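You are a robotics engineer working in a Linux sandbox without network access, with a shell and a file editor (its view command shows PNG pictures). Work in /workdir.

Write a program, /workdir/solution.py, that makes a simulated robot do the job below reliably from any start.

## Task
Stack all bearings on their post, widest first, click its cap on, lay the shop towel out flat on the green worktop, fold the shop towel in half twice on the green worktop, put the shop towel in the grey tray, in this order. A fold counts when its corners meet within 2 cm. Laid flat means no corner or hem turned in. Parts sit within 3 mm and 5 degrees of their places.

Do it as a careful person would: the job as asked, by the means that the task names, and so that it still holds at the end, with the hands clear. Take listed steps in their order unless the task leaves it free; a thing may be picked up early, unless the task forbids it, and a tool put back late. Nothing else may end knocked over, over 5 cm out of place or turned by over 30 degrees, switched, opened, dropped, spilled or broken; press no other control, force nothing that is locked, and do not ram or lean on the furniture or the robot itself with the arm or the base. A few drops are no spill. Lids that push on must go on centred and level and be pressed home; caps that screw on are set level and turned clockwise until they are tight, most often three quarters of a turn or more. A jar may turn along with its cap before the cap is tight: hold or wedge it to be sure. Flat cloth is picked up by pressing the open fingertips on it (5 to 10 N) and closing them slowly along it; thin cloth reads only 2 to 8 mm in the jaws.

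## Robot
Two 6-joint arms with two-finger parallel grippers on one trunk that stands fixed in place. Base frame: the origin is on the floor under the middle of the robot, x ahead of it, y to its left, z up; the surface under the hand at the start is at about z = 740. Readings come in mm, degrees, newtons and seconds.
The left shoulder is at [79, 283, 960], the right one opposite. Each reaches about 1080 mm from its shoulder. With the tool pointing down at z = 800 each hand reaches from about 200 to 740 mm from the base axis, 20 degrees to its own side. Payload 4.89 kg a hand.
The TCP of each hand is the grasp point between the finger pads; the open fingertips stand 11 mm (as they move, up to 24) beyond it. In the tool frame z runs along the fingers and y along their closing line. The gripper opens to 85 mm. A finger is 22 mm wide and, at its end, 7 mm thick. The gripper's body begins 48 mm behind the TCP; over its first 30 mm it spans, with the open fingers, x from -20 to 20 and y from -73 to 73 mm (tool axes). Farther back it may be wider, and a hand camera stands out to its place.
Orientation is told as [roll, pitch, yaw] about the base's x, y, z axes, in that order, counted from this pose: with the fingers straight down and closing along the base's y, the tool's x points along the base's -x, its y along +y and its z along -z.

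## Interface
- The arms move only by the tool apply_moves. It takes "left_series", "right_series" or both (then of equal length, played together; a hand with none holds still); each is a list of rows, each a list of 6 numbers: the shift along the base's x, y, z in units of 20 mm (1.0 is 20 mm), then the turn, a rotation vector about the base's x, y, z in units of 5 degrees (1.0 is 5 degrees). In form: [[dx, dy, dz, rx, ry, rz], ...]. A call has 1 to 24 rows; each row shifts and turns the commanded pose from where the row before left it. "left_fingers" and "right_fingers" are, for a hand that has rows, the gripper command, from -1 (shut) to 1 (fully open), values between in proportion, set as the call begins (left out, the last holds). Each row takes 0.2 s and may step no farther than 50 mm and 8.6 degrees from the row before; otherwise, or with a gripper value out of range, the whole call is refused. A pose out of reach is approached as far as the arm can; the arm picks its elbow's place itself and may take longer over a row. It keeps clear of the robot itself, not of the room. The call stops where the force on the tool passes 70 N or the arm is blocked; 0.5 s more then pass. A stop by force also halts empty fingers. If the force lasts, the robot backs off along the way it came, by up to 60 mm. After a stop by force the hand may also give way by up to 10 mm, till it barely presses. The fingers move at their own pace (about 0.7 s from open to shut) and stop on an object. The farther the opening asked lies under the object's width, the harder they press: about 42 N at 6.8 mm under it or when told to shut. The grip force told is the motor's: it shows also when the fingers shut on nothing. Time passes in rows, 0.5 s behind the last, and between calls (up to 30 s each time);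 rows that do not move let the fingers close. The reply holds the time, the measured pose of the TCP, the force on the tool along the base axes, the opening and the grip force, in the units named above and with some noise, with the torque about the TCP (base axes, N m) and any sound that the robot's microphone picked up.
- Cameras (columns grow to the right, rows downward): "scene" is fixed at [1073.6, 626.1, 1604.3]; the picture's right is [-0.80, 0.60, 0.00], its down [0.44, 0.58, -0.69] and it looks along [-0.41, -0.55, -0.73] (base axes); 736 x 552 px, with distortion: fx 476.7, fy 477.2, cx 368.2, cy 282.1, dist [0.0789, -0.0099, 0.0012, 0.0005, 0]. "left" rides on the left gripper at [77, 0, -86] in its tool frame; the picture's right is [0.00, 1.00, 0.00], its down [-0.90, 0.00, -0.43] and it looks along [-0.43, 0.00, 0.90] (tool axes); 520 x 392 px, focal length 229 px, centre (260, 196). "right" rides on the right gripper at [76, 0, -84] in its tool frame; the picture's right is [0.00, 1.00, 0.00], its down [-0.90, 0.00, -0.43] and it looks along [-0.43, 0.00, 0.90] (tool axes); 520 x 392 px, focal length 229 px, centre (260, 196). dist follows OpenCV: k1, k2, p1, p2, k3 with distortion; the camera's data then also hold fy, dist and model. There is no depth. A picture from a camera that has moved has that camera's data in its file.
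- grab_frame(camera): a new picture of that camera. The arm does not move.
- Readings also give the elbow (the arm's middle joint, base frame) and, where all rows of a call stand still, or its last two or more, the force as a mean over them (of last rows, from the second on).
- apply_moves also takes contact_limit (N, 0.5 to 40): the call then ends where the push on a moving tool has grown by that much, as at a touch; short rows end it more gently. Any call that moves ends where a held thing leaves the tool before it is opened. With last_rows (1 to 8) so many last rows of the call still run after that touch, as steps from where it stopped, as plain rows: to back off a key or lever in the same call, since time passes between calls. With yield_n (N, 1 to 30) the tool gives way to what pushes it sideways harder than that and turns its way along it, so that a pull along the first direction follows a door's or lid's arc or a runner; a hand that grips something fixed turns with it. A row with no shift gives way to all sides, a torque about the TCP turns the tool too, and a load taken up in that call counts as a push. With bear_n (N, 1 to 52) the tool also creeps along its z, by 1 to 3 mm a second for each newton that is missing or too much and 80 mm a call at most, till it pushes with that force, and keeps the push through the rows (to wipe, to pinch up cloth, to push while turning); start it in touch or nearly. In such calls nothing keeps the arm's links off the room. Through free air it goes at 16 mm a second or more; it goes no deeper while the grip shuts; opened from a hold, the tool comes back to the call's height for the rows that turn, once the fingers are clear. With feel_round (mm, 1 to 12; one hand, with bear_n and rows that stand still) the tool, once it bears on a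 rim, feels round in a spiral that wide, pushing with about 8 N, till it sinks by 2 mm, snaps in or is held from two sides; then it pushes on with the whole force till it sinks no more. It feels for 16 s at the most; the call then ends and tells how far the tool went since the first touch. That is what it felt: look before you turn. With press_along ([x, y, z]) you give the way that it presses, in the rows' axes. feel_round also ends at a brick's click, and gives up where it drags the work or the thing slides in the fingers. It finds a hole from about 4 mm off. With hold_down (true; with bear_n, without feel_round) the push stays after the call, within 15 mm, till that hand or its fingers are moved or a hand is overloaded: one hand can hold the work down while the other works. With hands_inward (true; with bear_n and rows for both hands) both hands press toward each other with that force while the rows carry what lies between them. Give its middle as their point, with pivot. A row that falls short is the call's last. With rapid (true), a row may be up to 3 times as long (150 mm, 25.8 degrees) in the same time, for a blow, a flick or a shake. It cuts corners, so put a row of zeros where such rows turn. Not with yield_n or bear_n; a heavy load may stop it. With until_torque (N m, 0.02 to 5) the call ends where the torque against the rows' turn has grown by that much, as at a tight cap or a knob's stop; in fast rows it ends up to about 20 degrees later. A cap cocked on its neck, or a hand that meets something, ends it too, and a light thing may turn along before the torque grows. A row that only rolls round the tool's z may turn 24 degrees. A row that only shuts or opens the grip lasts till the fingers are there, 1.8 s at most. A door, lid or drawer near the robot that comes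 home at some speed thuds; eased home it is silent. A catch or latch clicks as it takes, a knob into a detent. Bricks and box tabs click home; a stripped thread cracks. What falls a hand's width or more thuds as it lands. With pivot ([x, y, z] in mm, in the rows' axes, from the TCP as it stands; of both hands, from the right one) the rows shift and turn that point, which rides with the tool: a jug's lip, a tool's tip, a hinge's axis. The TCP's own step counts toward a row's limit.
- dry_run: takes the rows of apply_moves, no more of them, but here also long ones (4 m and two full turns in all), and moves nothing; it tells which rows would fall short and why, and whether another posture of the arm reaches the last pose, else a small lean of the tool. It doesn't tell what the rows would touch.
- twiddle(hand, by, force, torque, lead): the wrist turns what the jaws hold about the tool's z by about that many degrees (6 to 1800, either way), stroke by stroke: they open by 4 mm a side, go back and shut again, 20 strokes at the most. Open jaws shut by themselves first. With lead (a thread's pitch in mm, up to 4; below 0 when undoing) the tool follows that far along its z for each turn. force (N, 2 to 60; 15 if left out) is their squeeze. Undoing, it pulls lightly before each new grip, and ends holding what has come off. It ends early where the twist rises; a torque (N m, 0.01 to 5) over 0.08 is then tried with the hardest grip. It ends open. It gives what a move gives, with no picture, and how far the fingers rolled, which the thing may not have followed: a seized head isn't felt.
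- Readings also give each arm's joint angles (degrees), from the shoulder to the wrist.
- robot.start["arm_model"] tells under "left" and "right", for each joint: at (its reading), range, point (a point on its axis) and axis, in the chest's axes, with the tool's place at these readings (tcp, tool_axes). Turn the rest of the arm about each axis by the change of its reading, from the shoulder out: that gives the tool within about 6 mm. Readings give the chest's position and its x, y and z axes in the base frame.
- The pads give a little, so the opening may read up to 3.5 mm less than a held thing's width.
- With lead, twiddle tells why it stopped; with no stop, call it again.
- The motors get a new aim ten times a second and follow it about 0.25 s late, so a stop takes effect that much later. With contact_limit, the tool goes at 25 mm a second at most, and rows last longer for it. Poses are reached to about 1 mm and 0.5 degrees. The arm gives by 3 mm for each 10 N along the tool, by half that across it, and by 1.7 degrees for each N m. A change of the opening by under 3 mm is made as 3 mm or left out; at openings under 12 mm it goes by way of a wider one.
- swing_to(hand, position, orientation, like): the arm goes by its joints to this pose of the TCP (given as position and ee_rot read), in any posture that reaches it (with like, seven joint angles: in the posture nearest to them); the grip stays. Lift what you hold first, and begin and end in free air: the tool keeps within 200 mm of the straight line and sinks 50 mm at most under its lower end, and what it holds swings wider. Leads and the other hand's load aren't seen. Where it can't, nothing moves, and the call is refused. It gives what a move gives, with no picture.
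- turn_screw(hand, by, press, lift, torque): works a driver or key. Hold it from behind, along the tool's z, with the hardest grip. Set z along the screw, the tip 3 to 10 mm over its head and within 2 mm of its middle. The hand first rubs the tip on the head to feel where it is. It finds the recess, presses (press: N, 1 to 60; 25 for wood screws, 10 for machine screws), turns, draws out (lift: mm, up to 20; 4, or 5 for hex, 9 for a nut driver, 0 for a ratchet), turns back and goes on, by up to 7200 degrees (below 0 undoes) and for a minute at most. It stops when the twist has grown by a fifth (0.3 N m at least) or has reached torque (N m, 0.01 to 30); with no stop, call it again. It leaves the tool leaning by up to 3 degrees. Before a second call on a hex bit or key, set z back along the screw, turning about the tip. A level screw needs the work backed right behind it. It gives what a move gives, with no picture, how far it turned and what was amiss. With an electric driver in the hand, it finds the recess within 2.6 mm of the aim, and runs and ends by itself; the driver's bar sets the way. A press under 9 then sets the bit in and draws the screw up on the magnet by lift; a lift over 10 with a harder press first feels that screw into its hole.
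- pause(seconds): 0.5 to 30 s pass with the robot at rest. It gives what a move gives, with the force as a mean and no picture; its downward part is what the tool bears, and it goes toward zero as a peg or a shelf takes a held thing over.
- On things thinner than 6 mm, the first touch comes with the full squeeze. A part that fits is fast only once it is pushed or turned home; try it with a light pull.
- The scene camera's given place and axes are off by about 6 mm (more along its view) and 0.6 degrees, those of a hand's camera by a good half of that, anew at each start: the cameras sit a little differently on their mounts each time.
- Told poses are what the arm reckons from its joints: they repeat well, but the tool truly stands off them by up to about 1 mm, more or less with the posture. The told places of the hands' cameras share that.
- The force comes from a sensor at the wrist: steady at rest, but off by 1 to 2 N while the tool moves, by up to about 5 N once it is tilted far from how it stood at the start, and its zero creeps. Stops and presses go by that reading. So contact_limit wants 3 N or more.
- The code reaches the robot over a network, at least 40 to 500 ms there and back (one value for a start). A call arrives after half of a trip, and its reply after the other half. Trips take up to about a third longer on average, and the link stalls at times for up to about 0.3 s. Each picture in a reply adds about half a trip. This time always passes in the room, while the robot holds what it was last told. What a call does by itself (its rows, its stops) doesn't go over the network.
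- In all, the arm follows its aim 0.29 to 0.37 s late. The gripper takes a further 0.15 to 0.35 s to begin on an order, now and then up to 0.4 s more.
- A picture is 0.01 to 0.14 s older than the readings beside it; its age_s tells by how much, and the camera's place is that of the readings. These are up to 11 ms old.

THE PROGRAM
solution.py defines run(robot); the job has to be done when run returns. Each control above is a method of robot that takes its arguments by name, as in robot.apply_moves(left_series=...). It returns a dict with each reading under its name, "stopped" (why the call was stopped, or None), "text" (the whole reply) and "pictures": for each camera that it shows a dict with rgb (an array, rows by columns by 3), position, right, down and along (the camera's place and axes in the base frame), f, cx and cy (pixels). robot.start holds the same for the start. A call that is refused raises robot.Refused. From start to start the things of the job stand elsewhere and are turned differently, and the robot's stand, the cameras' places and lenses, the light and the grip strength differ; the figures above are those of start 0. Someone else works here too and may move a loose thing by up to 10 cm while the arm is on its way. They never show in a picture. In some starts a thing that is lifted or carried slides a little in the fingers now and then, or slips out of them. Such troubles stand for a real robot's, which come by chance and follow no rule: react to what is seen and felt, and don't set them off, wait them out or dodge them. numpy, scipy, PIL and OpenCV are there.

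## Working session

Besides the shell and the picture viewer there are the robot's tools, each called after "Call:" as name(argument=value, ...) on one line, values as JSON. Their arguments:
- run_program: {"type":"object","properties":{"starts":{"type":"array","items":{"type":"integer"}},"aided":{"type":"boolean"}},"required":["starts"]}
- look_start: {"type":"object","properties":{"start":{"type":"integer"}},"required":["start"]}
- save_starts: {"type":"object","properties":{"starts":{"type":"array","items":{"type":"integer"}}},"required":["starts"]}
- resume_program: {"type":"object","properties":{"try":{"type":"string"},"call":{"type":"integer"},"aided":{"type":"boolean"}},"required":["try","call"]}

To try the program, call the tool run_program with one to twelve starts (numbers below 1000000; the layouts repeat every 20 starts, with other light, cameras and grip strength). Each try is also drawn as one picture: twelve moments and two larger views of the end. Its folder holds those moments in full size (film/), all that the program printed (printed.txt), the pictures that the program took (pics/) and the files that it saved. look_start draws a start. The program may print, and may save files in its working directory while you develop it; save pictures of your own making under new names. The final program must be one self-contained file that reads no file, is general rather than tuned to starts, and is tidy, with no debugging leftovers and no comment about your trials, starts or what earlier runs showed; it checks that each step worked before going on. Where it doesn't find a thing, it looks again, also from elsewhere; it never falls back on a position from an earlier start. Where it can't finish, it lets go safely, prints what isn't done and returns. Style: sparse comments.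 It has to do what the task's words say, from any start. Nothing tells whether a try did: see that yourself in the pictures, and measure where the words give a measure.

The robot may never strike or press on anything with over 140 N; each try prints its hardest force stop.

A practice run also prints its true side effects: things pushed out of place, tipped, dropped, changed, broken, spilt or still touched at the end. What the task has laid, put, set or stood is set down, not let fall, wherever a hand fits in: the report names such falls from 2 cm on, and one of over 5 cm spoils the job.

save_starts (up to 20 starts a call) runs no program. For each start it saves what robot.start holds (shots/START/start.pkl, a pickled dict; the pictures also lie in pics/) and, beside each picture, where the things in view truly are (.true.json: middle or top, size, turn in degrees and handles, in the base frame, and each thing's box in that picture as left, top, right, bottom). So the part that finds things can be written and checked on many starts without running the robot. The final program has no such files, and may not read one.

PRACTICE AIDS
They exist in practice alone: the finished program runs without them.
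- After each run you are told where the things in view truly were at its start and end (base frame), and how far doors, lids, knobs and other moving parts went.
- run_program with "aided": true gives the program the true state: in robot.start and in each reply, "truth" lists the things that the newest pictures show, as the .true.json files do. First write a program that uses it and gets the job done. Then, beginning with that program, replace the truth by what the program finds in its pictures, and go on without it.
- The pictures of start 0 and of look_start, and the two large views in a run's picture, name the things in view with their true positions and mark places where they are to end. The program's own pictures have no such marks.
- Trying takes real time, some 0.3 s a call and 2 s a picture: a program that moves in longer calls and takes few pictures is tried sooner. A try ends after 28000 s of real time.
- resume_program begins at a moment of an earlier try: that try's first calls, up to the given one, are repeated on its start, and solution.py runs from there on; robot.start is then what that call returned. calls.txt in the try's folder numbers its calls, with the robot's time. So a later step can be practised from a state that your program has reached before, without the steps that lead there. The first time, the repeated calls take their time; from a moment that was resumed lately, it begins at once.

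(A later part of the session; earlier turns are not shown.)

```bash
cd /workdir && ls src dev | head -150 && wc -l src/*
```

```text
dev:
base0.py
build.sh
bx.sh
crop.py
dbg.py
exp2.py
exp3.py
exp_common.py
fake.py
layouts.py
lg.sh
load.py
m10.py
m11.py
m12.py
m13.py
m14.py
m15.py
m20.py
m21.py
m30.py
m40.py
m41.py
m42.py
m43.py
m44.py
m50.py
m51.py
m52.py
m8.py
m9.py
main_exp4.py
mont.py
mounts.pkl
old2_p6.py
old3_p6.py
old4_p5.py
old4_p6.py
old4_p7.py
old4_p8.py
old_p3.py
old_p5.py
old_p6.py
pics_at.py
smoke.py
smoke2.py
src_ctx10a
src_ctx11a
src_ctx7
src_ctx8
src_ctx9a
t_after.py
t_bench.py
t_blunt.py
t_cal.py
t_cap.py
t_cap2.py
t_cap3.py
t_cap4.py
t_cap5.py
t_cap6.py
t_close.py
t_cloth.py
t_corner.py
t_corners.py
t_cq.py
t_ends.py
t_fing.py
t_fold2.py
t_fold3.py
t_fold4.py
t_frame.py
t_gap.py
t_kind.py
t_moved.py
t_open.py
t_part.py
t_pk.py
t_ring.py
t_seal.py
t_seen.py
t_seq.py
t_spot.py
t_stripe.py
t_tray.py
t_tray2.py
t_tray3.py
t_via.py
t_wb.py
t_zoom.py

src:
p0_head.py
p1_rig.py
p2_view.py
p3_parts.py
p4_stack.py
p5_cloth.py
p6_towel.py
p7_flat.py
p8_fold.py
p9_main.py
  112 src/p0_head.py
  131 src/p1_rig.py
  202 src/p2_view.py
  315 src/p3_parts.py
  389 src/p4_stack.py
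  152 src/p5_cloth.py
  188 src/p6_towel.py
  176 src/p7_flat.py
  225 src/p8_fold.py
   30 src/p9_main.py
 1920 total
```

```bash
cd /workdir && cat src/p0_head.py src/p1_rig.py src/p2_view.py
```

```text
"""Stack the bearings, cap the post, then flatten, fold and put away the shop towel."""
import itertools
from types import SimpleNamespace as Item

import cv2
import numpy as np
from scipy import ndimage
from scipy.optimize import least_squares, linear_sum_assignment
from scipy.signal import fftconvolve
from scipy.spatial.transform import Rotation

HANDS = ("left", "right")
SIDE = {"left": 1, "right": -1}
WIDE_OPEN = dict.fromkeys(HANDS, 85)
ARM_BASE = {hand: np.array([60.0, 420.0 * SIDE[hand]]) for hand in HANDS}
REACH = 910.0
FINGERS_DOWN = np.diag([-1.0, 1.0, -1.0])
UP = np.array([0.0, 0.0, 1.0])
TOP = 740.0


class Unfinished(Exception):
    """A step of the job cannot be completed."""


def norm(v):
    return float(np.linalg.norm(v))


def unit(v):
    return np.asarray(v, float) / max(norm(v), 1e-9)


def wrap(angle, period=360.0):
    return (angle + period / 2) % period - period / 2


def heading(v):
    return float(np.degrees(np.arctan2(v[1], v[0])))


def direction(angle):
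    return np.array([np.cos(np.radians(angle)), np.sin(np.radians(angle))])


def perp(v):
    return np.array([-v[1], v[0]])


def scatter(points):
    return max(norm(a - b) for a, b in itertools.combinations(points, 2))


def pose(xy, z, yaw=0.0, pitch=0.0, roll=0.0):
    return np.array([xy[0], xy[1], z, roll, pitch, yaw], float)


def axes(p):
    return Rotation.from_euler("xyz", p[3:], degrees=True).as_matrix() @ FINGERS_DOWN


def oriented(position, tool, yaw):
    """The pose with these tool axes, its yaw counted near a given one."""
    angles = Rotation.from_matrix(tool @ FINGERS_DOWN).as_euler("xyz", degrees=True)
    return np.r_[position, angles[:2], yaw + wrap(angles[2] - yaw)]


def placed(p, grasped, point):
    """The pose moved so that a point given in the tool frame comes to a place."""
    return np.r_[point - axes(p) @ grasped, p[3:]]


def slant(normal):
    return float(np.degrees(np.arccos(np.clip(normal[2], -1, 1))))


def shifted(p, dx=0.0, dy=0.0, dz=0.0):
    return p + np.array([dx, dy, dz, 0, 0, 0])


def at_height(p, z):
    return shifted(p, dz=z - p[2])


def eased(n):
    t = np.arange(1, n + 1) / n
    return t - 0.7 * np.sin(2 * np.pi * t) / (2 * np.pi)


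def tip_reach(opening):
    """How far the fingertips stand beyond the TCP; they swing on 57 mm links."""
    return 57 * np.sqrt(1 - (opening / 114 - 0.105) ** 2) - 32.7


def tips(p, opening=0.0):
    return p[:3] + tip_reach(opening) * axes(p)[:, 2]


def by_tips(xy, z, yaw, pitch=0.0, roll=0.0):
    """The pose that brings the shut fingertips to a point."""
    p = pose(xy, z, yaw, pitch, roll)
    return shifted(p, *(-tip_reach(0) * axes(p)[:, 2]))


def backed(p, distance):
    return shifted(p, *(-distance * axes(p)[:, 2]))


def turned(v, angle):
    return v[0] * direction(angle) + v[1] * direction(angle + 90)


# Balls that wrap a hand above its fingers: middles in the tool frame, and radii.
HAND_BALLS = np.array([(0, 0, -15, 22), (0, 48, -62, 27), (0, -48, -62, 27), (0, 0, -110, 48), (0, 0, -170, 50),
                       (0, 0, -230, 55), (50, 0, -110, 25), (77, 0, -92, 27)], float)


def balls(p):
    return p[:3] + HAND_BALLS[:, :3] @ axes(p).T


def hands_apart(left, right):
    gaps = np.linalg.norm(balls(left)[:, None] - balls(right), axis=-1) - HAND_BALLS[:, 3:] - HAND_BALLS[:, 3]
    return gaps.min() > 6


class Rig:
    """The two arms, driven by absolute poses [x, y, z, roll, pitch, yaw]."""

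    def __init__(self, robot):
        self.robot = robot
        self.state = robot.start
        self.sounds = ""
        self.mount = {hand: np.zeros(6) for hand in HANDS}
        self.gain = {hand: np.ones(3) for hand in HANDS}

    def pose(self, hand):
        p = np.array([*self.state[hand + "_position"], *self.state[hand + "_ee_rot"]], float)
        arm = -SIDE[hand] * self.state[hand + "_joint angles"][0]
        p[5] = arm + wrap(p[5] - arm)
        return p

    def opening(self, hand):
        return self.state[hand + "_opening"]

    def force(self, hand):
        return np.array(self.state.get(hand + "_mean force", self.state[hand + "_ft_force"]), float)

    @staticmethod
    def neutral_yaw(hand, xy):
        """The yaw at which the wrist is in the middle of its travel."""
        arm = xy[:2] - ARM_BASE[hand]
        return heading(arm) + SIDE[hand] * np.degrees(np.arcsin(min(0.9, 127 / norm(arm))))

    def rows(self, ways, step, turn):
        """Rows that take each hand through its poses, all hands in step."""
        ways = {hand: [self.pose(hand), *np.atleast_2d(way)] for hand, way in ways.items()}
        rows = {hand: [] for hand in ways}
        for k in range(len(next(iter(ways.values()))) - 1):
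            legs = [way[k + 1] - way[k] for way in ways.values()]
            n = int(max(np.ceil(max(norm(d[:3]) / step, 1.15 * norm(d[3:]) / turn, 1)) for d in legs))
            for hand, way in ways.items():
                points = np.linspace(way[k], way[k + 1], n + 1)
                    twist = Rotation.from_matrix(axes(b) @ axes(a).T).as_rotvec(degrees=True)
                    rows[hand].append([float(v) for v in (*(b[:3] - a[:3]) / 20, *twist / 5)])
        return rows

    def play(self, rows, fingers=None, **options):
        count = len(next(iter(rows.values())))
        for first in range(0, count, 24):
            call = {hand + "_series": series[first:first + 24] for hand, series in rows.items()}
            for hand, opening in (fingers or {}).items():
                call[hand + "_fingers"] = float(np.clip(opening / 42.5 - 1, -1, 1))
            self.state = self.robot.apply_moves(**call, **options)
            self.sounds += str(self.state.get("heard", ""))
            dbg_move(self, rows, fingers, options)
            if self.state["stopped"]:
                return False
        return True

    def move(self, ways, fingers=None, step=48.0, turn=8.4, **options):
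        """True unless the move was stopped on the way."""
        return self.play(self.rows(ways, step, turn), fingers, **options)

    def travel(self, ways, fingers=None):
        """A brisk move through free air; True if every hand got there."""
        self.move(ways, fingers, step=70.0, turn=18.0, rapid=True)
        return self.arrived(ways)

    def follow(self, ways):
        """Moves along paths to their ends, even if a hand loses its load on the way."""
        for _ in range(3):
            self.move(ways)
            if self.arrived(ways):
                return True
            gone = np.argmin(sum(np.linalg.norm(np.array(way) - self.pose(hand), axis=1) for hand, way in ways.items()))
            ways = {hand: way[min(gone + 1, len(way) - 1):] for hand, way in ways.items()}
        return False

    def arrived(self, ways, within=8.0):
        return all(norm(self.pose(hand) - np.atleast_2d(way)[-1]) < within for hand, way in ways.items())

    def stay(self, hands, rows=1, fingers=None, **options):
        return self.play({hand: [[0.0] * 6] * rows for hand in hands}, fingers, **options)

    def grip(self, fingers, **options):
        return self.stay(fingers, 1, fingers, **options)

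    def reaches(self, ways, alone=False):
        """Whether the arms could follow these poses, clear of each other."""
        legs = len(np.atleast_2d(next(iter(ways.values()))))
        left, right = (np.vstack([self.pose(hand), ways.get(hand, [self.pose(hand)] * legs)]) for hand in HANDS)
        for k, t in itertools.product(range(0 if alone else legs), (0.25, 0.5, 0.75, 1.0)):
            if not hands_apart(left[k] + t * (left[k + 1] - left[k]), right[k] + t * (right[k + 1] - right[k])):
                dbg("   hands meet", k, t)
                return False
        for step, turn in ((150, 45), (300, 90), (900, 170)):
            rows = self.rows(ways, step, turn)
            if len(next(iter(rows.values()))) <= max(24, legs):
                break
        try:
            reply = self.robot.dry_run(**{hand + "_series": series for hand, series in rows.items()})
        except self.robot.Refused:
            return False
        dbg_if("fall short" in reply["text"], "   dry:", reply["text"][:170])
        return "fall short" not in reply["text"]

    def calibrate(self, hand):
        """Finds how the hand's camera sits and sees colours, unless that is known; the fingers must be fully open."""
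        if not self.mount[hand].any():
            view = self.look(hand)
            self.mount[hand] = view.mount_error()
            self.gain[hand] *= view.balance()

    def look(self, hand):
        reply = self.robot.grab_frame(camera=hand)
        dbg_truth(reply)
        picture = reply["pictures"][hand]
        rgb = np.clip(picture["rgb"] * self.gain[hand] + 0.5, 0, 255).astype(np.uint8)
        return View({**picture, "rgb": rgb}, self.pose(hand), self.opening(hand)).remounted(self.mount[hand])


# Edges of a finger pad in the tool frame: their ends, and the side that looks brighter.
PAD_EDGES = (((11.2, 43.95, -23), (11.2, 43.95, 8), (0, 1, 0)),
             ((11.2, 49.17, -23), (11.2, 49.17, -3), (0, -1, 0)),
             ((11.2, 45.2, -26.45), (11.2, 48.0, -26.45), (0, 0, 1)),
             ((-7, 42.5, 10.72), (7, 42.5, 10.72), (0, 0, 1)),
             ((-10.48, 42.5, -20), (-10.48, 42.5, 6), (-1, 0, 0)))
# Half of the open gripper's outline in its camera's picture, from the middle column.
GRIPPER = np.array([(0, 350), (-68, 350), (-66, 215), (-108, 215), (-160, 276), (-262, 294), (-262, 400)])
WORKTOP_GREEN = (0.79, 1.0, 0.8)


def slope(image, pixels, normals):
    """How much an image rises over one pixel along the normals."""
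    ends = [pixels + way * normals for way in (0.5, -0.5)]
    high, low = (ndimage.map_coordinates(image, [p[..., 1], p[..., 0]], order=3, mode="nearest", prefilter=False)
                 for p in ends)
    return high - low


class View:
    """A picture from a hand camera, with the geometry to go between pixels and the base frame."""

    def __init__(self, picture, tool, opening):
        self.picture, self.tool, self.opening = picture, tool, opening
        self.rgb = np.asarray(picture["rgb"])
        self.cache = None
        self.free = np.pad(np.full(np.subtract(self.rgb.shape[:2], 2), 255, np.uint8), 1)
        cv2.fillPoly(self.free, [np.vstack([GRIPPER, GRIPPER[::-1] * (-1, 1)]) + (260, 0)], 0)
        self.focal = np.array([picture["f"], picture.get("fy", picture["f"])], float)
        self.centre = np.array([picture["cx"], picture["cy"]], float) - 0.5
        self.origin = np.array(picture["position"], float)
        self.frame = np.array([picture["right"], picture["down"], picture["along"]], float)

    def remounted(self, mount):
        """The same picture for a camera shifted (mm) and turned (degrees) in its own axes."""
        view = View(self.picture, self.tool, self.opening)
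        view.origin = view.origin + mount[:3] @ view.frame
        view.frame = Rotation.from_rotvec(mount[3:], degrees=True).as_matrix().T @ view.frame
        return view

    def mount_error(self):
        """How the camera sits on its mount, from the edges of the fully open finger pads in the picture."""
        points, along, brighter = [], [], []
        for mirror in (np.array([1, 1, 1]), np.array([1, -1, 1])):
            for a, b, normal in PAD_EDGES:
                for point in np.linspace(a, b, 7):
                    points.append(self.tool[:3] + axes(self.tool) @ (point * mirror))
                    along.append(axes(self.tool) @ (unit(np.subtract(b, a)) * mirror))
                    brighter.append(axes(self.tool) @ (normal * mirror))
        points = np.array(points)
        pixels = self.project(points)
        normals = np.array([unit(perp(t)) for t in self.project(points + along) - pixels])
        normals *= np.sign(((self.project(points + brighter) - pixels) * normals).sum(1))[:, None]
        grey = cv2.GaussianBlur(self.rgb.astype(np.float32).mean(-1), (0, 0), 0.7)
        shifts = np.array(list(itertools.product(range(-20, 21), repeat=2)))
        for finger in np.split(np.arange(len(points)), 2):
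            fits = np.clip(slope(grey, pixels[finger] + shifts[:, None], normals[finger]), -8, 8).sum(1)
            pixels[finger] += shifts[fits.argmax()]
        mount = np.zeros(6)
        for reach in (2.5, 1.5, 1.5):
            steps = np.arange(-reach, reach + 0.01, 0.05)
            profile = slope(grey, pixels[:, None] + steps[:, None] * normals[:, None], normals[:, None])
            peak = profile.argmax(1)
            clear = (peak > 0) & (peak < len(steps) - 1) & (profile.max(1) > 2.5)
            seen = pixels + steps[peak][:, None] * normals

            def misfit(m):
                off = ((self.remounted(m).project(points) - seen) * normals).sum(1)
                return np.r_[off[clear] / 0.4, m / (2.5, 2.5, 4.5, 0.22, 0.22, 0.22)]

            mount = least_squares(misfit, mount, loss="soft_l1").x
            pixels = self.remounted(mount).project(points)
        return mount * (clear.mean() > 0.75)

    def balance(self):
        """Gains of red, green and blue that give the worktop its usual colour."""
        green = greens(self.rgb) & (self.free > 0)
        if green.mean() < 0.03:
            return np.ones(3)
        gain = np.array(WORKTOP_GREEN) / np.median(self.rgb[green], 0)
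        return gain / gain.mean()

    def project(self, points):
        local = (np.asarray(points, float) - self.origin) @ self.frame.T
        return self.centre + self.focal * local[..., :2] / np.maximum(local[..., 2:], 1e-3)

    def on_plane(self, pixels, z):
        flat = (np.asarray(pixels, float) - self.centre) / self.focal
        rays = np.concatenate([flat, np.ones_like(flat[..., :1])], -1) @ self.frame
        return self.origin + rays * ((z - self.origin[2]) / np.minimum(rays[..., 2:], -1e-3))

    def hide(self, point, radius):
        """Leaves a held thing out of the picture."""
        size = radius * self.focal[0] / norm(point - self.origin)
        cv2.circle(self.free, [int(v) for v in self.project(point)], int(size), 0, -1)
        self.cache = None

    def tones(self):
        """Smoothed logarithms of the colours; not a number where the gripper is in the way."""
        if self.cache is None:
            self.cache = np.log(cv2.GaussianBlur(self.rgb.astype(np.float32), (0, 0), 0.6) + 30)
            self.cache[self.free == 0] = np.nan
        return self.cache

    def sample(self, points, image=None, mode=cv2.INTER_LINEAR):
        pixels = np.clip(self.project(points), -9, 2000).astype(np.float32)
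        return cv2.remap(self.rgb if image is None else image, pixels[..., 0], pixels[..., 1], mode, None, cv2.BORDER_REPLICATE)


class Plan:
    """A top view of a level plane, put together from views; rows run along x, columns along y."""

    def __init__(self, views, low, high, z, scale=1.0):
        self.low, self.scale = np.array(low, float), scale
        grid = np.meshgrid(*(np.arange(a, b, scale) for a, b in zip(low, high)), indexing="ij")
        points = np.stack([*grid, np.full(grid[0].shape, float(z))], -1).astype(np.float32)
        total = np.zeros(points.shape, np.float32)
        weight = np.zeros(points.shape[:2], np.float32)
        for view in views:
            fade = np.clip(cv2.distanceTransform(view.free, cv2.DIST_L2, 3) / 12, 0, 1)
            near = (300 / np.linalg.norm(points - view.origin, axis=-1)) ** 24
            share = (view.sample(points, fade) ** 3 * near).astype(np.float32)
            total += share[..., None] * view.sample(points, mode=cv2.INTER_CUBIC)
            weight += share
        self.seen = weight > 1e-20
        self.rgb = total / np.maximum(weight, 1e-20)[..., None]

    def place(self, cells):
        return self.low + np.asarray(cells, float) * self.scale

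    def cell(self, xy):
        return (np.asarray(xy, float) - self.low) / self.scale

    def values(self, image, xy):
        cells = self.cell(xy)
        return ndimage.map_coordinates(image, [cells[..., 0], cells[..., 1]], order=1, output=float)

    def outline(self, mask):
        contours = cv2.findContours(mask.astype(np.uint8), cv2.RETR_EXTERNAL, cv2.CHAIN_APPROX_NONE)[0]
        return self.place(max(contours, key=cv2.contourArea)[:, 0, ::-1])


def chroma(rgb, blur=1.0):
    """Red against green, green against blue (both as shares of the brightness), and the brightness."""
    f = cv2.GaussianBlur(np.asarray(rgb, np.float32), (0, 0), blur)
    light = f.sum(-1) + 15
    return (f[..., 0] - f[..., 1]) / light, (f[..., 1] - f[..., 2]) / light, light / 3


def greens(rgb):
    red, yellow, _ = chroma(rgb)
    return (yellow - red > 0.07) & (red < -0.015) & (yellow > 0.01)


def morph(mask, operation, size):
    disc = cv2.getStructuringElement(cv2.MORPH_ELLIPSE, (int(size) | 1, int(size) | 1))
    return cv2.morphologyEx(mask.astype(np.uint8), operation, disc) > 0


def largest(mask):
    labels, count = ndimage.label(mask)
    if count == 0:
        return mask
    return labels == 1 + np.argmax(np.bincount(labels.ravel())[1:])


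def rectangle(points):
    """The smallest rectangle round the points: middle, unit axes (the first nearest to x), sides."""
    centre, sides, angle = cv2.minAreaRect(np.asarray(points, np.float32))
    first = direction(wrap(angle, 90))
    if abs(first @ direction(angle)) < 0.7:
        sides = sides[::-1]
    return Item(centre=np.array(centre), axes=np.array([first, perp(first)]), sides=np.array(sides))


def edge_strength(view, points, normals, reach=0.0):
    """The colour step across runs of four points of each guessed outline; not a number where hidden."""
    half = max(reach, 0.8 * norm(points[0].mean(0) - view.origin) / view.focal[0])
    step = view.sample(points + half * normals, view.tones()) - view.sample(points - half * normals, view.tones())
    return np.sqrt(np.linalg.norm(step.reshape(len(points), -1, 4, 3).mean(2), axis=-1))


def support(strengths):
    """The mean strength along each guess, lower where little of it is seen."""
    strengths = np.hstack(strengths)
    return np.nansum(strengths, 1) / np.maximum(np.isfinite(strengths).sum(1), 24)


def climb(score, start, spread, rounds=12, count=150):
    """A random search that closes in on the best guess; gives it and its score."""
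    chance = np.random.default_rng(0)
    middle, cloud = np.array(start, float), np.diag(np.square(spread)) + 1e-9
    best = middle
    for _ in range(rounds):
        guesses = np.vstack([best, middle, chance.multivariate_normal(middle, cloud, count, check_valid="ignore")])
        values = score(guesses)
        good = guesses[np.argsort(-values)[:count // 12]]
        cloud = 0.25 * cloud + 0.75 * (good - middle).T @ (good - middle) / len(good)
        middle, best = good.mean(0), good[0]
    return best, float(values.max())
```

```bash
cd /workdir && cat src/p5_cloth.py src/p6_towel.py
```

```text
TOWEL = 400.0
CHECK = 50.0
STRIPE = 5.0


def cloth_mask(plan):
    """The largest patch of red checks, with the pale stripes along its hems."""
    red, yellow, light = chroma(plan.rgb)
    core = morph((red > 0.075) & (yellow < 0.55 * red) & plan.seen, cv2.MORPH_OPEN, 5)
    core = ndimage.binary_fill_holes(largest(morph(core, cv2.MORPH_CLOSE, 17)))
    if not core.any():
        return core
    rim = morph(core, cv2.MORPH_DILATE, 13) & (red > -0.005) & (yellow < np.maximum(0.085, 0.8 * red)) & plan.seen
    rim &= (red > 0.03) | (light > np.median(light[core]))
    return ndimage.binary_fill_holes(largest(morph(core | rim, cv2.MORPH_OPEN, 3)))


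class Cloth:
    """The towel's outline in a plan, and the corners that lie free on the worktop."""

    def __init__(self, plan):
        self.plan, self.mask = plan, cloth_mask(plan)
        self.found = self.whole = self.mask.sum() > 0.04 * TOWEL ** 2
        if not self.found:
            return
        self.whole = plan.seen[morph(self.mask, cv2.MORPH_DILATE, 7)].all() and not (
            self.mask[[0, -1]].any() or self.mask[:, [0, -1]].any())
        self.points = plan.place(np.argwhere(self.mask))
        self.centre = self.points.mean(0)
        self.cover = len(self.points) / TOWEL ** 2
        self.box = rectangle(plan.outline(self.mask))
        self.fill = len(self.points) / self.box.sides.prod()
        self.edge = self.evenly(plan.outline(self.mask))
        self.stripes = self.paleness()
        self.corners = self.free_corners()
        self.frame = [self.box_corner(*signs) for signs in ((-1, -1), (-1, 1), (1, 1), (1, -1))]
        self.sides = [norm(a.tip - b.tip) for a, b in zip(self.frame, self.frame[1:] + self.frame[:1])]

    def paleness(self):
        """A mix of red and green in which towel and worktop are equally dark and the stripes stand out."""
        rgb = cv2.GaussianBlur(self.plan.rgb, (0, 0), 0.8)
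        beside = morph(self.mask, cv2.MORPH_DILATE, 25) & ~self.mask & self.plan.seen
        contrast = np.median(rgb[self.mask], 0) - np.median(rgb[beside], 0)
        mix = np.clip(contrast[0] / max(-contrast[1], 1.0), 1.0, 4.0)
        return np.log(rgb[..., 0] + mix * rgb[..., 1] + 20)

    @staticmethod
    def evenly(outline):
        """The outline smoothed, anticlockwise, one point a millimetre."""
        if cv2.contourArea(outline.astype(np.float32), True) < 0:
            outline = outline[::-1]
        outline = ndimage.gaussian_filter1d(outline, 1.2, axis=0, mode="wrap")
        closed = np.vstack([outline, outline[:1]])
        run = np.r_[0, np.cumsum(np.linalg.norm(np.diff(closed, axis=0), axis=1))]
        at = np.arange(0, run[-1], 1.0)
        return np.stack([np.interp(at, run, closed[:, k]) for k in (0, 1)], 1)

    def around(self, point, radius=35):
        """The way into the cloth from a point of its outline, and the share of cloth about it."""
        near = self.points[np.linalg.norm(self.points - point, axis=1) < radius]
        return unit(near.mean(0) - point), len(near) / (np.pi * radius ** 2)

    def box_corner(self, *signs):
        """Where the two hems near a corner of the box would meet, and how far the cloth falls short of it."""
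        inward = -np.array(signs)[:, None] * self.box.axes
        rough = self.box.centre - self.box.sides / 2 @ inward
        local = (self.edge - rough) @ inward.T
        lines = []
        for k in (0, 1):
            hem = self.edge[(local[:, k] > 38) & (local[:, k] < 140) & (local[:, 1 - k] < np.minimum(local[:, k], 50))]
            if len(hem) < 40:
                return Item(tip=rough, hems=inward, inward=unit(inward.sum(0)), end=rough, blunt=np.inf)
            line = cv2.fitLine(hem.astype(np.float32), cv2.DIST_L1, 0, 0.01, 0.01).ravel().astype(float)
            lines.append((line[2:], line[:2] * np.sign(line[:2] @ inward[k])))
        (a, u), (b, v) = lines
        tip = a + u * np.linalg.lstsq(np.c_[u, -v], b - a, rcond=None)[0][0]
        end = self.edge[np.linalg.norm(self.edge - tip, axis=1).argmin()]
        blunt = norm(end - tip) * (self.plan.values(self.mask * 1.0, tip[None])[0] < 0.5)
        return Item(tip=tip, hems=np.array([u, v]), inward=unit(u + v), end=end, blunt=blunt)

    def free_corners(self):
        edge, n = self.edge, len(self.edge)
        ahead, behind = np.roll(edge, -25, 0) - edge, np.roll(edge, 25, 0) - edge
        angle = (np.degrees(np.arctan2(behind[:, 1], behind[:, 0]) - np.arctan2(ahead[:, 1], ahead[:, 0]))) % 360
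        corners = []
        for k in np.flatnonzero((angle == ndimage.minimum_filter1d(angle, 31, mode="wrap")) & (angle < 125)):
            lines, bent = [], 0.0
            for way in (1, -1):
                arm = edge[(k + way * np.arange(6, 38)) % n]
                along = np.linalg.svd(arm - arm.mean(0))[2][0]
                along = along * np.sign(along @ (arm[-1] - arm[0]))
                lines.append((arm.mean(0), along))
                bent = max(bent, float(np.std((arm - arm.mean(0)) @ perp(along))))
            (a, u), (b, v) = lines
            skew = abs(np.degrees(np.arcsin(np.clip(u @ v, -1, 1))))
            if skew > 28 or bent > 2.5:
                continue
            tip = a + u * np.linalg.solve(np.c_[u, -v], b - a)[0]
            blunt = norm(tip - edge[k])
            match, lined = self.pattern(tip, u, v)
            quality = match - 0.008 * skew - 0.08 * bent - 0.03 * max(0.0, blunt - 3)
            corners.append(Item(tip=tip, hems=(u, v), inward=unit(u + v), kind=sum(lined) % 2, quality=quality))
        return sorted(corners, key=lambda c: -c.quality)

    def pattern(self, tip, u, v):
        """How well the checks fit a true corner here, and which of its hems carry a stripe."""
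        s = np.arange(1.5, 64.0)
        patch = tip + s[:, None, None] * u + s[None, :, None] * v
        valid = self.plan.values(self.mask.astype(np.float32), patch) > 0.99
        if valid.mean() < 0.5:
            return 0.0, (0, 0)
        seen = self.plan.values(self.stripes, patch)
        seen = seen - ndimage.gaussian_filter(seen * valid, 9) / (ndimage.gaussian_filter(valid * 1.0, 9) + 1e-6)
        seen = seen[valid] - seen[valid].mean()
        best = (0.0, (0, 0))
        for lined in itertools.product((0, 1), repeat=2):
            for slack in itertools.product((-2.0, 0.0, 2.0), repeat=2):
                bands = []
                for has, off in zip(lined, slack):
                    middles = (STRIPE / 2 + 0.5, CHECK + 2 + off) if has else (CHECK - 1 + off,)
                    bands.append(sum(np.exp(-0.5 * ((s - m) / 2.6) ** 2) for m in middles))
                model = np.maximum(bands[0][:, None], bands[1][None, :])[valid]
                best = max(best, (float(unit(model - model.mean()) @ unit(seen)), lined))
        return best

    def top_corner(self, corner):
        """Where the checks of the uppermost layer put its corner, near a given one."""
        offsets, across, lines = np.arange(-24.0, 25), np.arange(26.0, 116, 3), []
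        for u, v in (corner.hems, corner.hems[::-1]):
            slopes = np.linspace(-0.12, 0.12, 9)
            depth = offsets[:, None, None, None] + slopes[:, None, None] * across + np.array([[CHECK + 1], [2 * CHECK + 1]])
            on, before, behind = (self.plan.values(self.stripes, corner.tip + (depth[..., None] + aside) * u + across[:, None] * v)
                                  for aside in (0, -7, 7))
            fit = (on - np.maximum(before, behind)).mean((2, 3))
            best, slope_index = np.unravel_index(fit.argmax(), fit.shape)
            lines.append(offsets[best] + slopes[slope_index] * 35)
        return corner.tip + np.array(lines) @ corner.hems


def corner_seen(view, corner, z):
    """A corner of the towel as a near view shows its hems, or None if there is none close to where it is expected."""
    plan = Plan([view], corner.tip - 110, corner.tip + 110, z)
    mask, steps, shift = cloth_mask(plan) * 1.0, np.arange(-40.0, 40), np.zeros(2)
    for k in (0, 1):
        rays = corner.tip + np.arange(28.0, 70, 2)[:, None, None] * corner.hems[1 - k] + steps[:, None] * corner.hems[k]
        inside, seen = plan.values(mask, rays) > 0.5, plan.values(plan.seen * 1.0, rays) > 0.99
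        first = inside.argmax(1)
        clear = (first > 4) & seen[np.arange(len(first)), first - 4]
        shift[k] = np.median(steps[first[clear]]) - 0.5 if clear.sum() > 4 else np.nan
    if np.isnan(shift).all():
        return None
    return Item(**{**vars(corner), "tip": corner.tip + np.nan_to_num(shift) @ corner.hems, "shift": shift})
LAYER = 1.4
HOVER = 150.0
TOUCH = TOP + tip_reach(0)
SQUARE = np.array([(1, 1), (1, -1), (-1, -1), (-1, 1)])
PARK = {"left": pose((430, 470), 1050), "right": pose((430, -520), 1050)}


def hold_at(point, inward, depth=19.0, width=44.0, layers=1, kind=None, worth=0.0):
    """A pinch at the towel's outline: one finger just outside it, the other pushing cloth against it."""
    return Item(point=point, inward=inward, xy=point + depth * inward, width=width, layers=layers, kind=kind,
                worth=worth, step=(layers - 0.6) * LAYER * (depth < width / 2))


class ClothHands:
    """What the two hands do with cloth."""

    def __init__(self, rig, bench):
        self.rig, self.bench = rig, bench

    @property
    def spot(self):
        """Where the open towel is to lie."""
        return self.bench.place_for(max(425, self.bench.front + 25) + TOWEL / 2, TOWEL / 2 * SQUARE)

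    def rise(self, hands=HANDS):
        low = {hand: at_height(p, TOUCH + HOVER) for hand in hands if (p := self.rig.pose(hand))[2] < TOUCH + HOVER - 12}
        if low:
            self.rig.follow({hand: [p] for hand, p in low.items()})

    def go(self, poses, openings=None):
        """Up above the post, then across."""
        self.rise(poses)
        return self.rig.travel(poses, openings)

    def glide(self, ends, rows):
        """Moves from pose to pose in a number of rows, starting and ending gently."""
        starts = {hand: self.rig.pose(hand) for hand in ends}
        return self.rig.follow({h: starts[h] + eased(rows)[:, None] * (p - starts[h]) for h, p in ends.items()})

    def survey(self, layers=1, place=None, views=()):
        """The towel as seen from above, with any views already taken; if it is not all in sight, the worktop is searched."""
        rig, bench = self.rig, self.bench
        x, y = self.spot if place is None else place
        views, z = list(views), bench.floor((x, y)) + 0.6 + LAYER * layers
        for stand in pose((max(x - 70, 380), y), 1090, pitch=8), pose((min(x + 190, 760), y), 1070, pitch=5):
            self.go({"left": PARK["left"], "right": stand}, WIDE_OPEN)
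            views.append(rig.look("right"))
        bench.find_tray(views)
        cloth = Cloth(Plan(views, (bench.front - 20, y - 330), (x + 380, y + 330), z))
        if not cloth.whole:
            views += overview(rig)
            half = bench.worktop.sides / 2 + 20
            cloth = Cloth(Plan(views, bench.worktop.centre - half, bench.worktop.centre + half, z))
        dbg_views("survey", views, spot=(x, y), front=bench.front, mount=rig.mount, z=z)
        dbg_towel("survey")
        if not cloth.found:
            raise Unfinished("the towel is not in sight")
        dbg("survey", _COUNT["survey"], rig.state["clock"], cloth.cover, cloth.fill, np.round(cloth.sides), np.array([c.blunt for c in cloth.frame]), cloth.box.centre, heading(cloth.box.axes[0]), bench.clearance(cloth.edge).min())
        dbg_cloth(cloth)
        return cloth

    def stances(self, hand, hold, later=0.0):
        """Poses for a pinch, the outer finger lower by the cloth's thickness; first the one that suits a later turn."""
        middle = self.rig.neutral_yaw(hand, hold.xy) - later / 2
        yaw = middle + wrap(heading(hold.inward) + 90 - middle, 180)
        lean = np.degrees(hold.step / (hold.width + 7))
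        poses = [pose(hold.xy, self.bench.floor(hold.xy) + tip_reach(0), y, roll=lean * (direction(y + 90) @ hold.inward))
                 for y in (yaw, yaw - 180 * np.sign(yaw - middle))]
        return [p for p in poses if abs(p[5] - middle) + abs(later) / 2 < 172 and self.bench.clear(p, hold.width)]

    def arrange(self, holds, later=None, sequel=None):
        """Poses for taking the holds such that the arms can also follow the sequel, or None."""
        options = [self.stances(hand, hold, (later or {}).get(hand, 0.0)) for hand, hold in holds.items()]
        for choice in itertools.product(*options):
            poses = dict(zip(holds, choice))
            after = sequel(poses) if sequel else dict.fromkeys(poses, ())
            if after and self.rig.reaches({hand: [shifted(p, dz=HOVER), p, *after[hand]] for hand, p in poses.items()}):
                return poses
        return None

    def hover(self, poses, openings):
        return self.go({hand: shifted(p, dz=HOVER) for hand, p in poses.items()}, openings)

    def press_on(self, holds, poses, widths):
        """From above, presses the parted fingertips on the cloth; False if something else is in their way."""
        rig = self.rig
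        near = {h: shifted(p, dz=4 + LAYER * holds[h].layers + tip_reach(widths[h]) - tip_reach(0)) for h, p in poses.items()}
        rig.move({hand: shifted(p, dz=22) for hand, p in near.items()}, widths, step=32)
        rig.move(near, step=8, contact_limit=14)
        rig.stay(poses, 6, bear_n=8)
        return all(rig.pose(hand)[2] < p[2] + 22 and rig.opening(hand) < widths[hand] + 5 for hand, p in poses.items())

    def pinch(self, holds, poses, attempts=2):
        """Presses the fingertips on the cloth and shuts them; True if every hand has cloth."""
        rig, todo = self.rig, dict(poses)
        for attempt in range(attempts):
            if not self.press_on(holds, todo, {hand: holds[hand].width + 8 * attempt for hand in todo}):
                return False
            rig.stay(todo, 3, dict.fromkeys(todo, 0), bear_n=8)
            rig.move({hand: shifted(p, dz=14) for hand, p in todo.items()}, dict.fromkeys(todo, 0), step=8)
            if any(rig.opening(hand) > 4.5 for hand in todo):
                rig.stay(todo, 3, dict.fromkeys(todo, 0))
            todo = {h: shifted(p, *(3 * holds[h].inward)) for h, p in todo.items() if not self.has_cloth(h)}
            if not todo:
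                return True
        rig.grip(dict.fromkeys(todo, 50))
        return False

    def sweep_up(self, holds, poses):
        """A pinch that shifts no layer: the inner fingertip stays where it presses, the outer one sweeps the edge up to it."""
        rig, width = self.rig, max(hold.width for hold in holds.values())
        if not self.press_on(holds, poses, dict.fromkeys(holds, width)):
            return False
        for opening in (*np.linspace(width, 13, int(width / 8))[1:], 0):
            ways = {}
            for hand, hold in holds.items():
                lean = poses[hand][3] * min(2.0, (width + 7) / (opening + 7))
                xy = tips(poses[hand])[:2] + (width - max(opening, 3)) / 2 * hold.inward
                ways[hand] = at_height(by_tips(xy, 0, poses[hand][5], roll=lean), rig.pose(hand)[2])
            rig.move(ways, dict.fromkeys(holds, opening), step=2.5, bear_n=8)
            if any(rig.opening(hand) > max(opening + 3, 7) for hand in holds):
                rig.stay(holds, 2, dict.fromkeys(holds, opening), bear_n=8)
        rig.move({hand: shifted(rig.pose(hand), dz=14) for hand in holds}, dict.fromkeys(holds, 0), step=8)
        return all(map(self.has_cloth, holds))

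    def has_cloth(self, hand):
        return 0.95 < self.rig.opening(hand) < 16

    def let_go(self, hands, opening=32):
        self.rig.grip(dict.fromkeys(hands, opening))
        self.rise(hands)

    def smooth(self, corner, layers=1):
        """With one fingertip, strokes a corner outward just above the cloth and pats it down."""
        rig, straight = self.rig, unit(corner.tip - corner.end - 8 * corner.inward)
        hands = sorted(HANDS, key=lambda hand: -SIDE[hand] * straight[1])
        for hand, swerve, width in itertools.product(hands, (0, 25, -25), (60, -60)):
            out = turned(straight, swerve)
            end = corner.tip - 13 * straight
            back = -max(42, 2 * corner.blunt + 14) * out
            hold = hold_at(end, -np.sign(width) * out, abs(width) / 2 + 3.5, abs(width))
            hold.step = 11.0
            poses = self.arrange({hand: hold}, sequel=lambda p: {hand: [shifted(p[hand], *back)]})
            if not poses:
                continue
            low = shifted(poses[hand], dz=hold.step / 2 + tip_reach(hold.width) - tip_reach(0) + 3.2 + layers * LAYER)
            dbg("smooth", corner.tip, corner.blunt, hand, swerve, width)
            if self.hover({hand: shifted(low, *back)}, {hand: hold.width}):
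                if rig.move({hand: [shifted(low, *back, dz=dz) for dz in (40, 10, 0)]}) and rig.move({hand: low}, step=10):
                    rig.stay([hand], 3, bear_n=3, press_along=DOWN)
                rig.move({hand: [shifted(low, dz=dz) for dz in (6, 30)]})
                self.go({hand: PARK[hand]})
            return True
        return False

    def slide(self, cloth, goal, angle, layers):
        """Presses the towel with both hands and slides it to the goal, turning it where there is room."""
        rig, start = self.rig, cloth.box.centre
        lever = np.array([0.0, 130.0] if layers == 1 else [-140.0, 25.0])
        low = TOP + tip_reach(30) + layers * LAYER - 1.5
        outline = (cloth.edge[::15] - start).T

        def stages(via):
            legs = ((start, 0), (via, 0), (via, angle), (goal, angle))
            return [(start, 0.0)] + [(a + t * (b - a), u + t * (v - u)) for (a, u), (b, v) in zip(legs, legs[1:])
                                     for t in eased(2 + int(norm(b - a) / 22 + abs(v - u) / 7))]

        def ways_by(via):
            return {hand: [pose(middle + SIDE[hand] * turned(lever, a - angle), low, heading(lever) + a - angle - 90 - 90 * SIDE[hand])
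                           for middle, a in stages(via)] for hand in HANDS}

        def bother(via):
            room = [self.bench.clearance(middle + turned(outline[..., None], a)).min() for middle, a in stages(via)]
            stretch = max(norm(p[:2] - ARM_BASE[hand]) for hand, way in ways_by(via).items() for p in way)
            return np.maximum(0, 14 - np.array(room)).sum() + 0.05 * (norm(via - start) + norm(goal - via)) + 10 * max(0, stretch - REACH)

        vias = [goal] + [start + shift for shift in itertools.product(range(-90, 271, 30), range(-90, 121, 15))]
        for via in sorted(vias, key=bother)[:10] + [goal]:
            ways = ways_by(via)
            if rig.reaches({hand: [shifted(way[0], dz=HOVER), *way[::3], way[-1]] for hand, way in ways.items()}):
                dbg("slide", start, via, goal, angle, bother(via))
                if not self.hover({hand: way[0] for hand, way in ways.items()}, dict.fromkeys(HANDS, 30)):
                    return False
                if rig.move({hand: [shifted(way[0], dz=dz) for dz in (40, 10, 0)] for hand, way in ways.items()}, step=24):
                    rig.follow(ways)
                rig.move({hand: [shifted(rig.pose(hand), dz=dz) for dz in (20, HOVER)] for hand in HANDS})
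                return True
        return False
```

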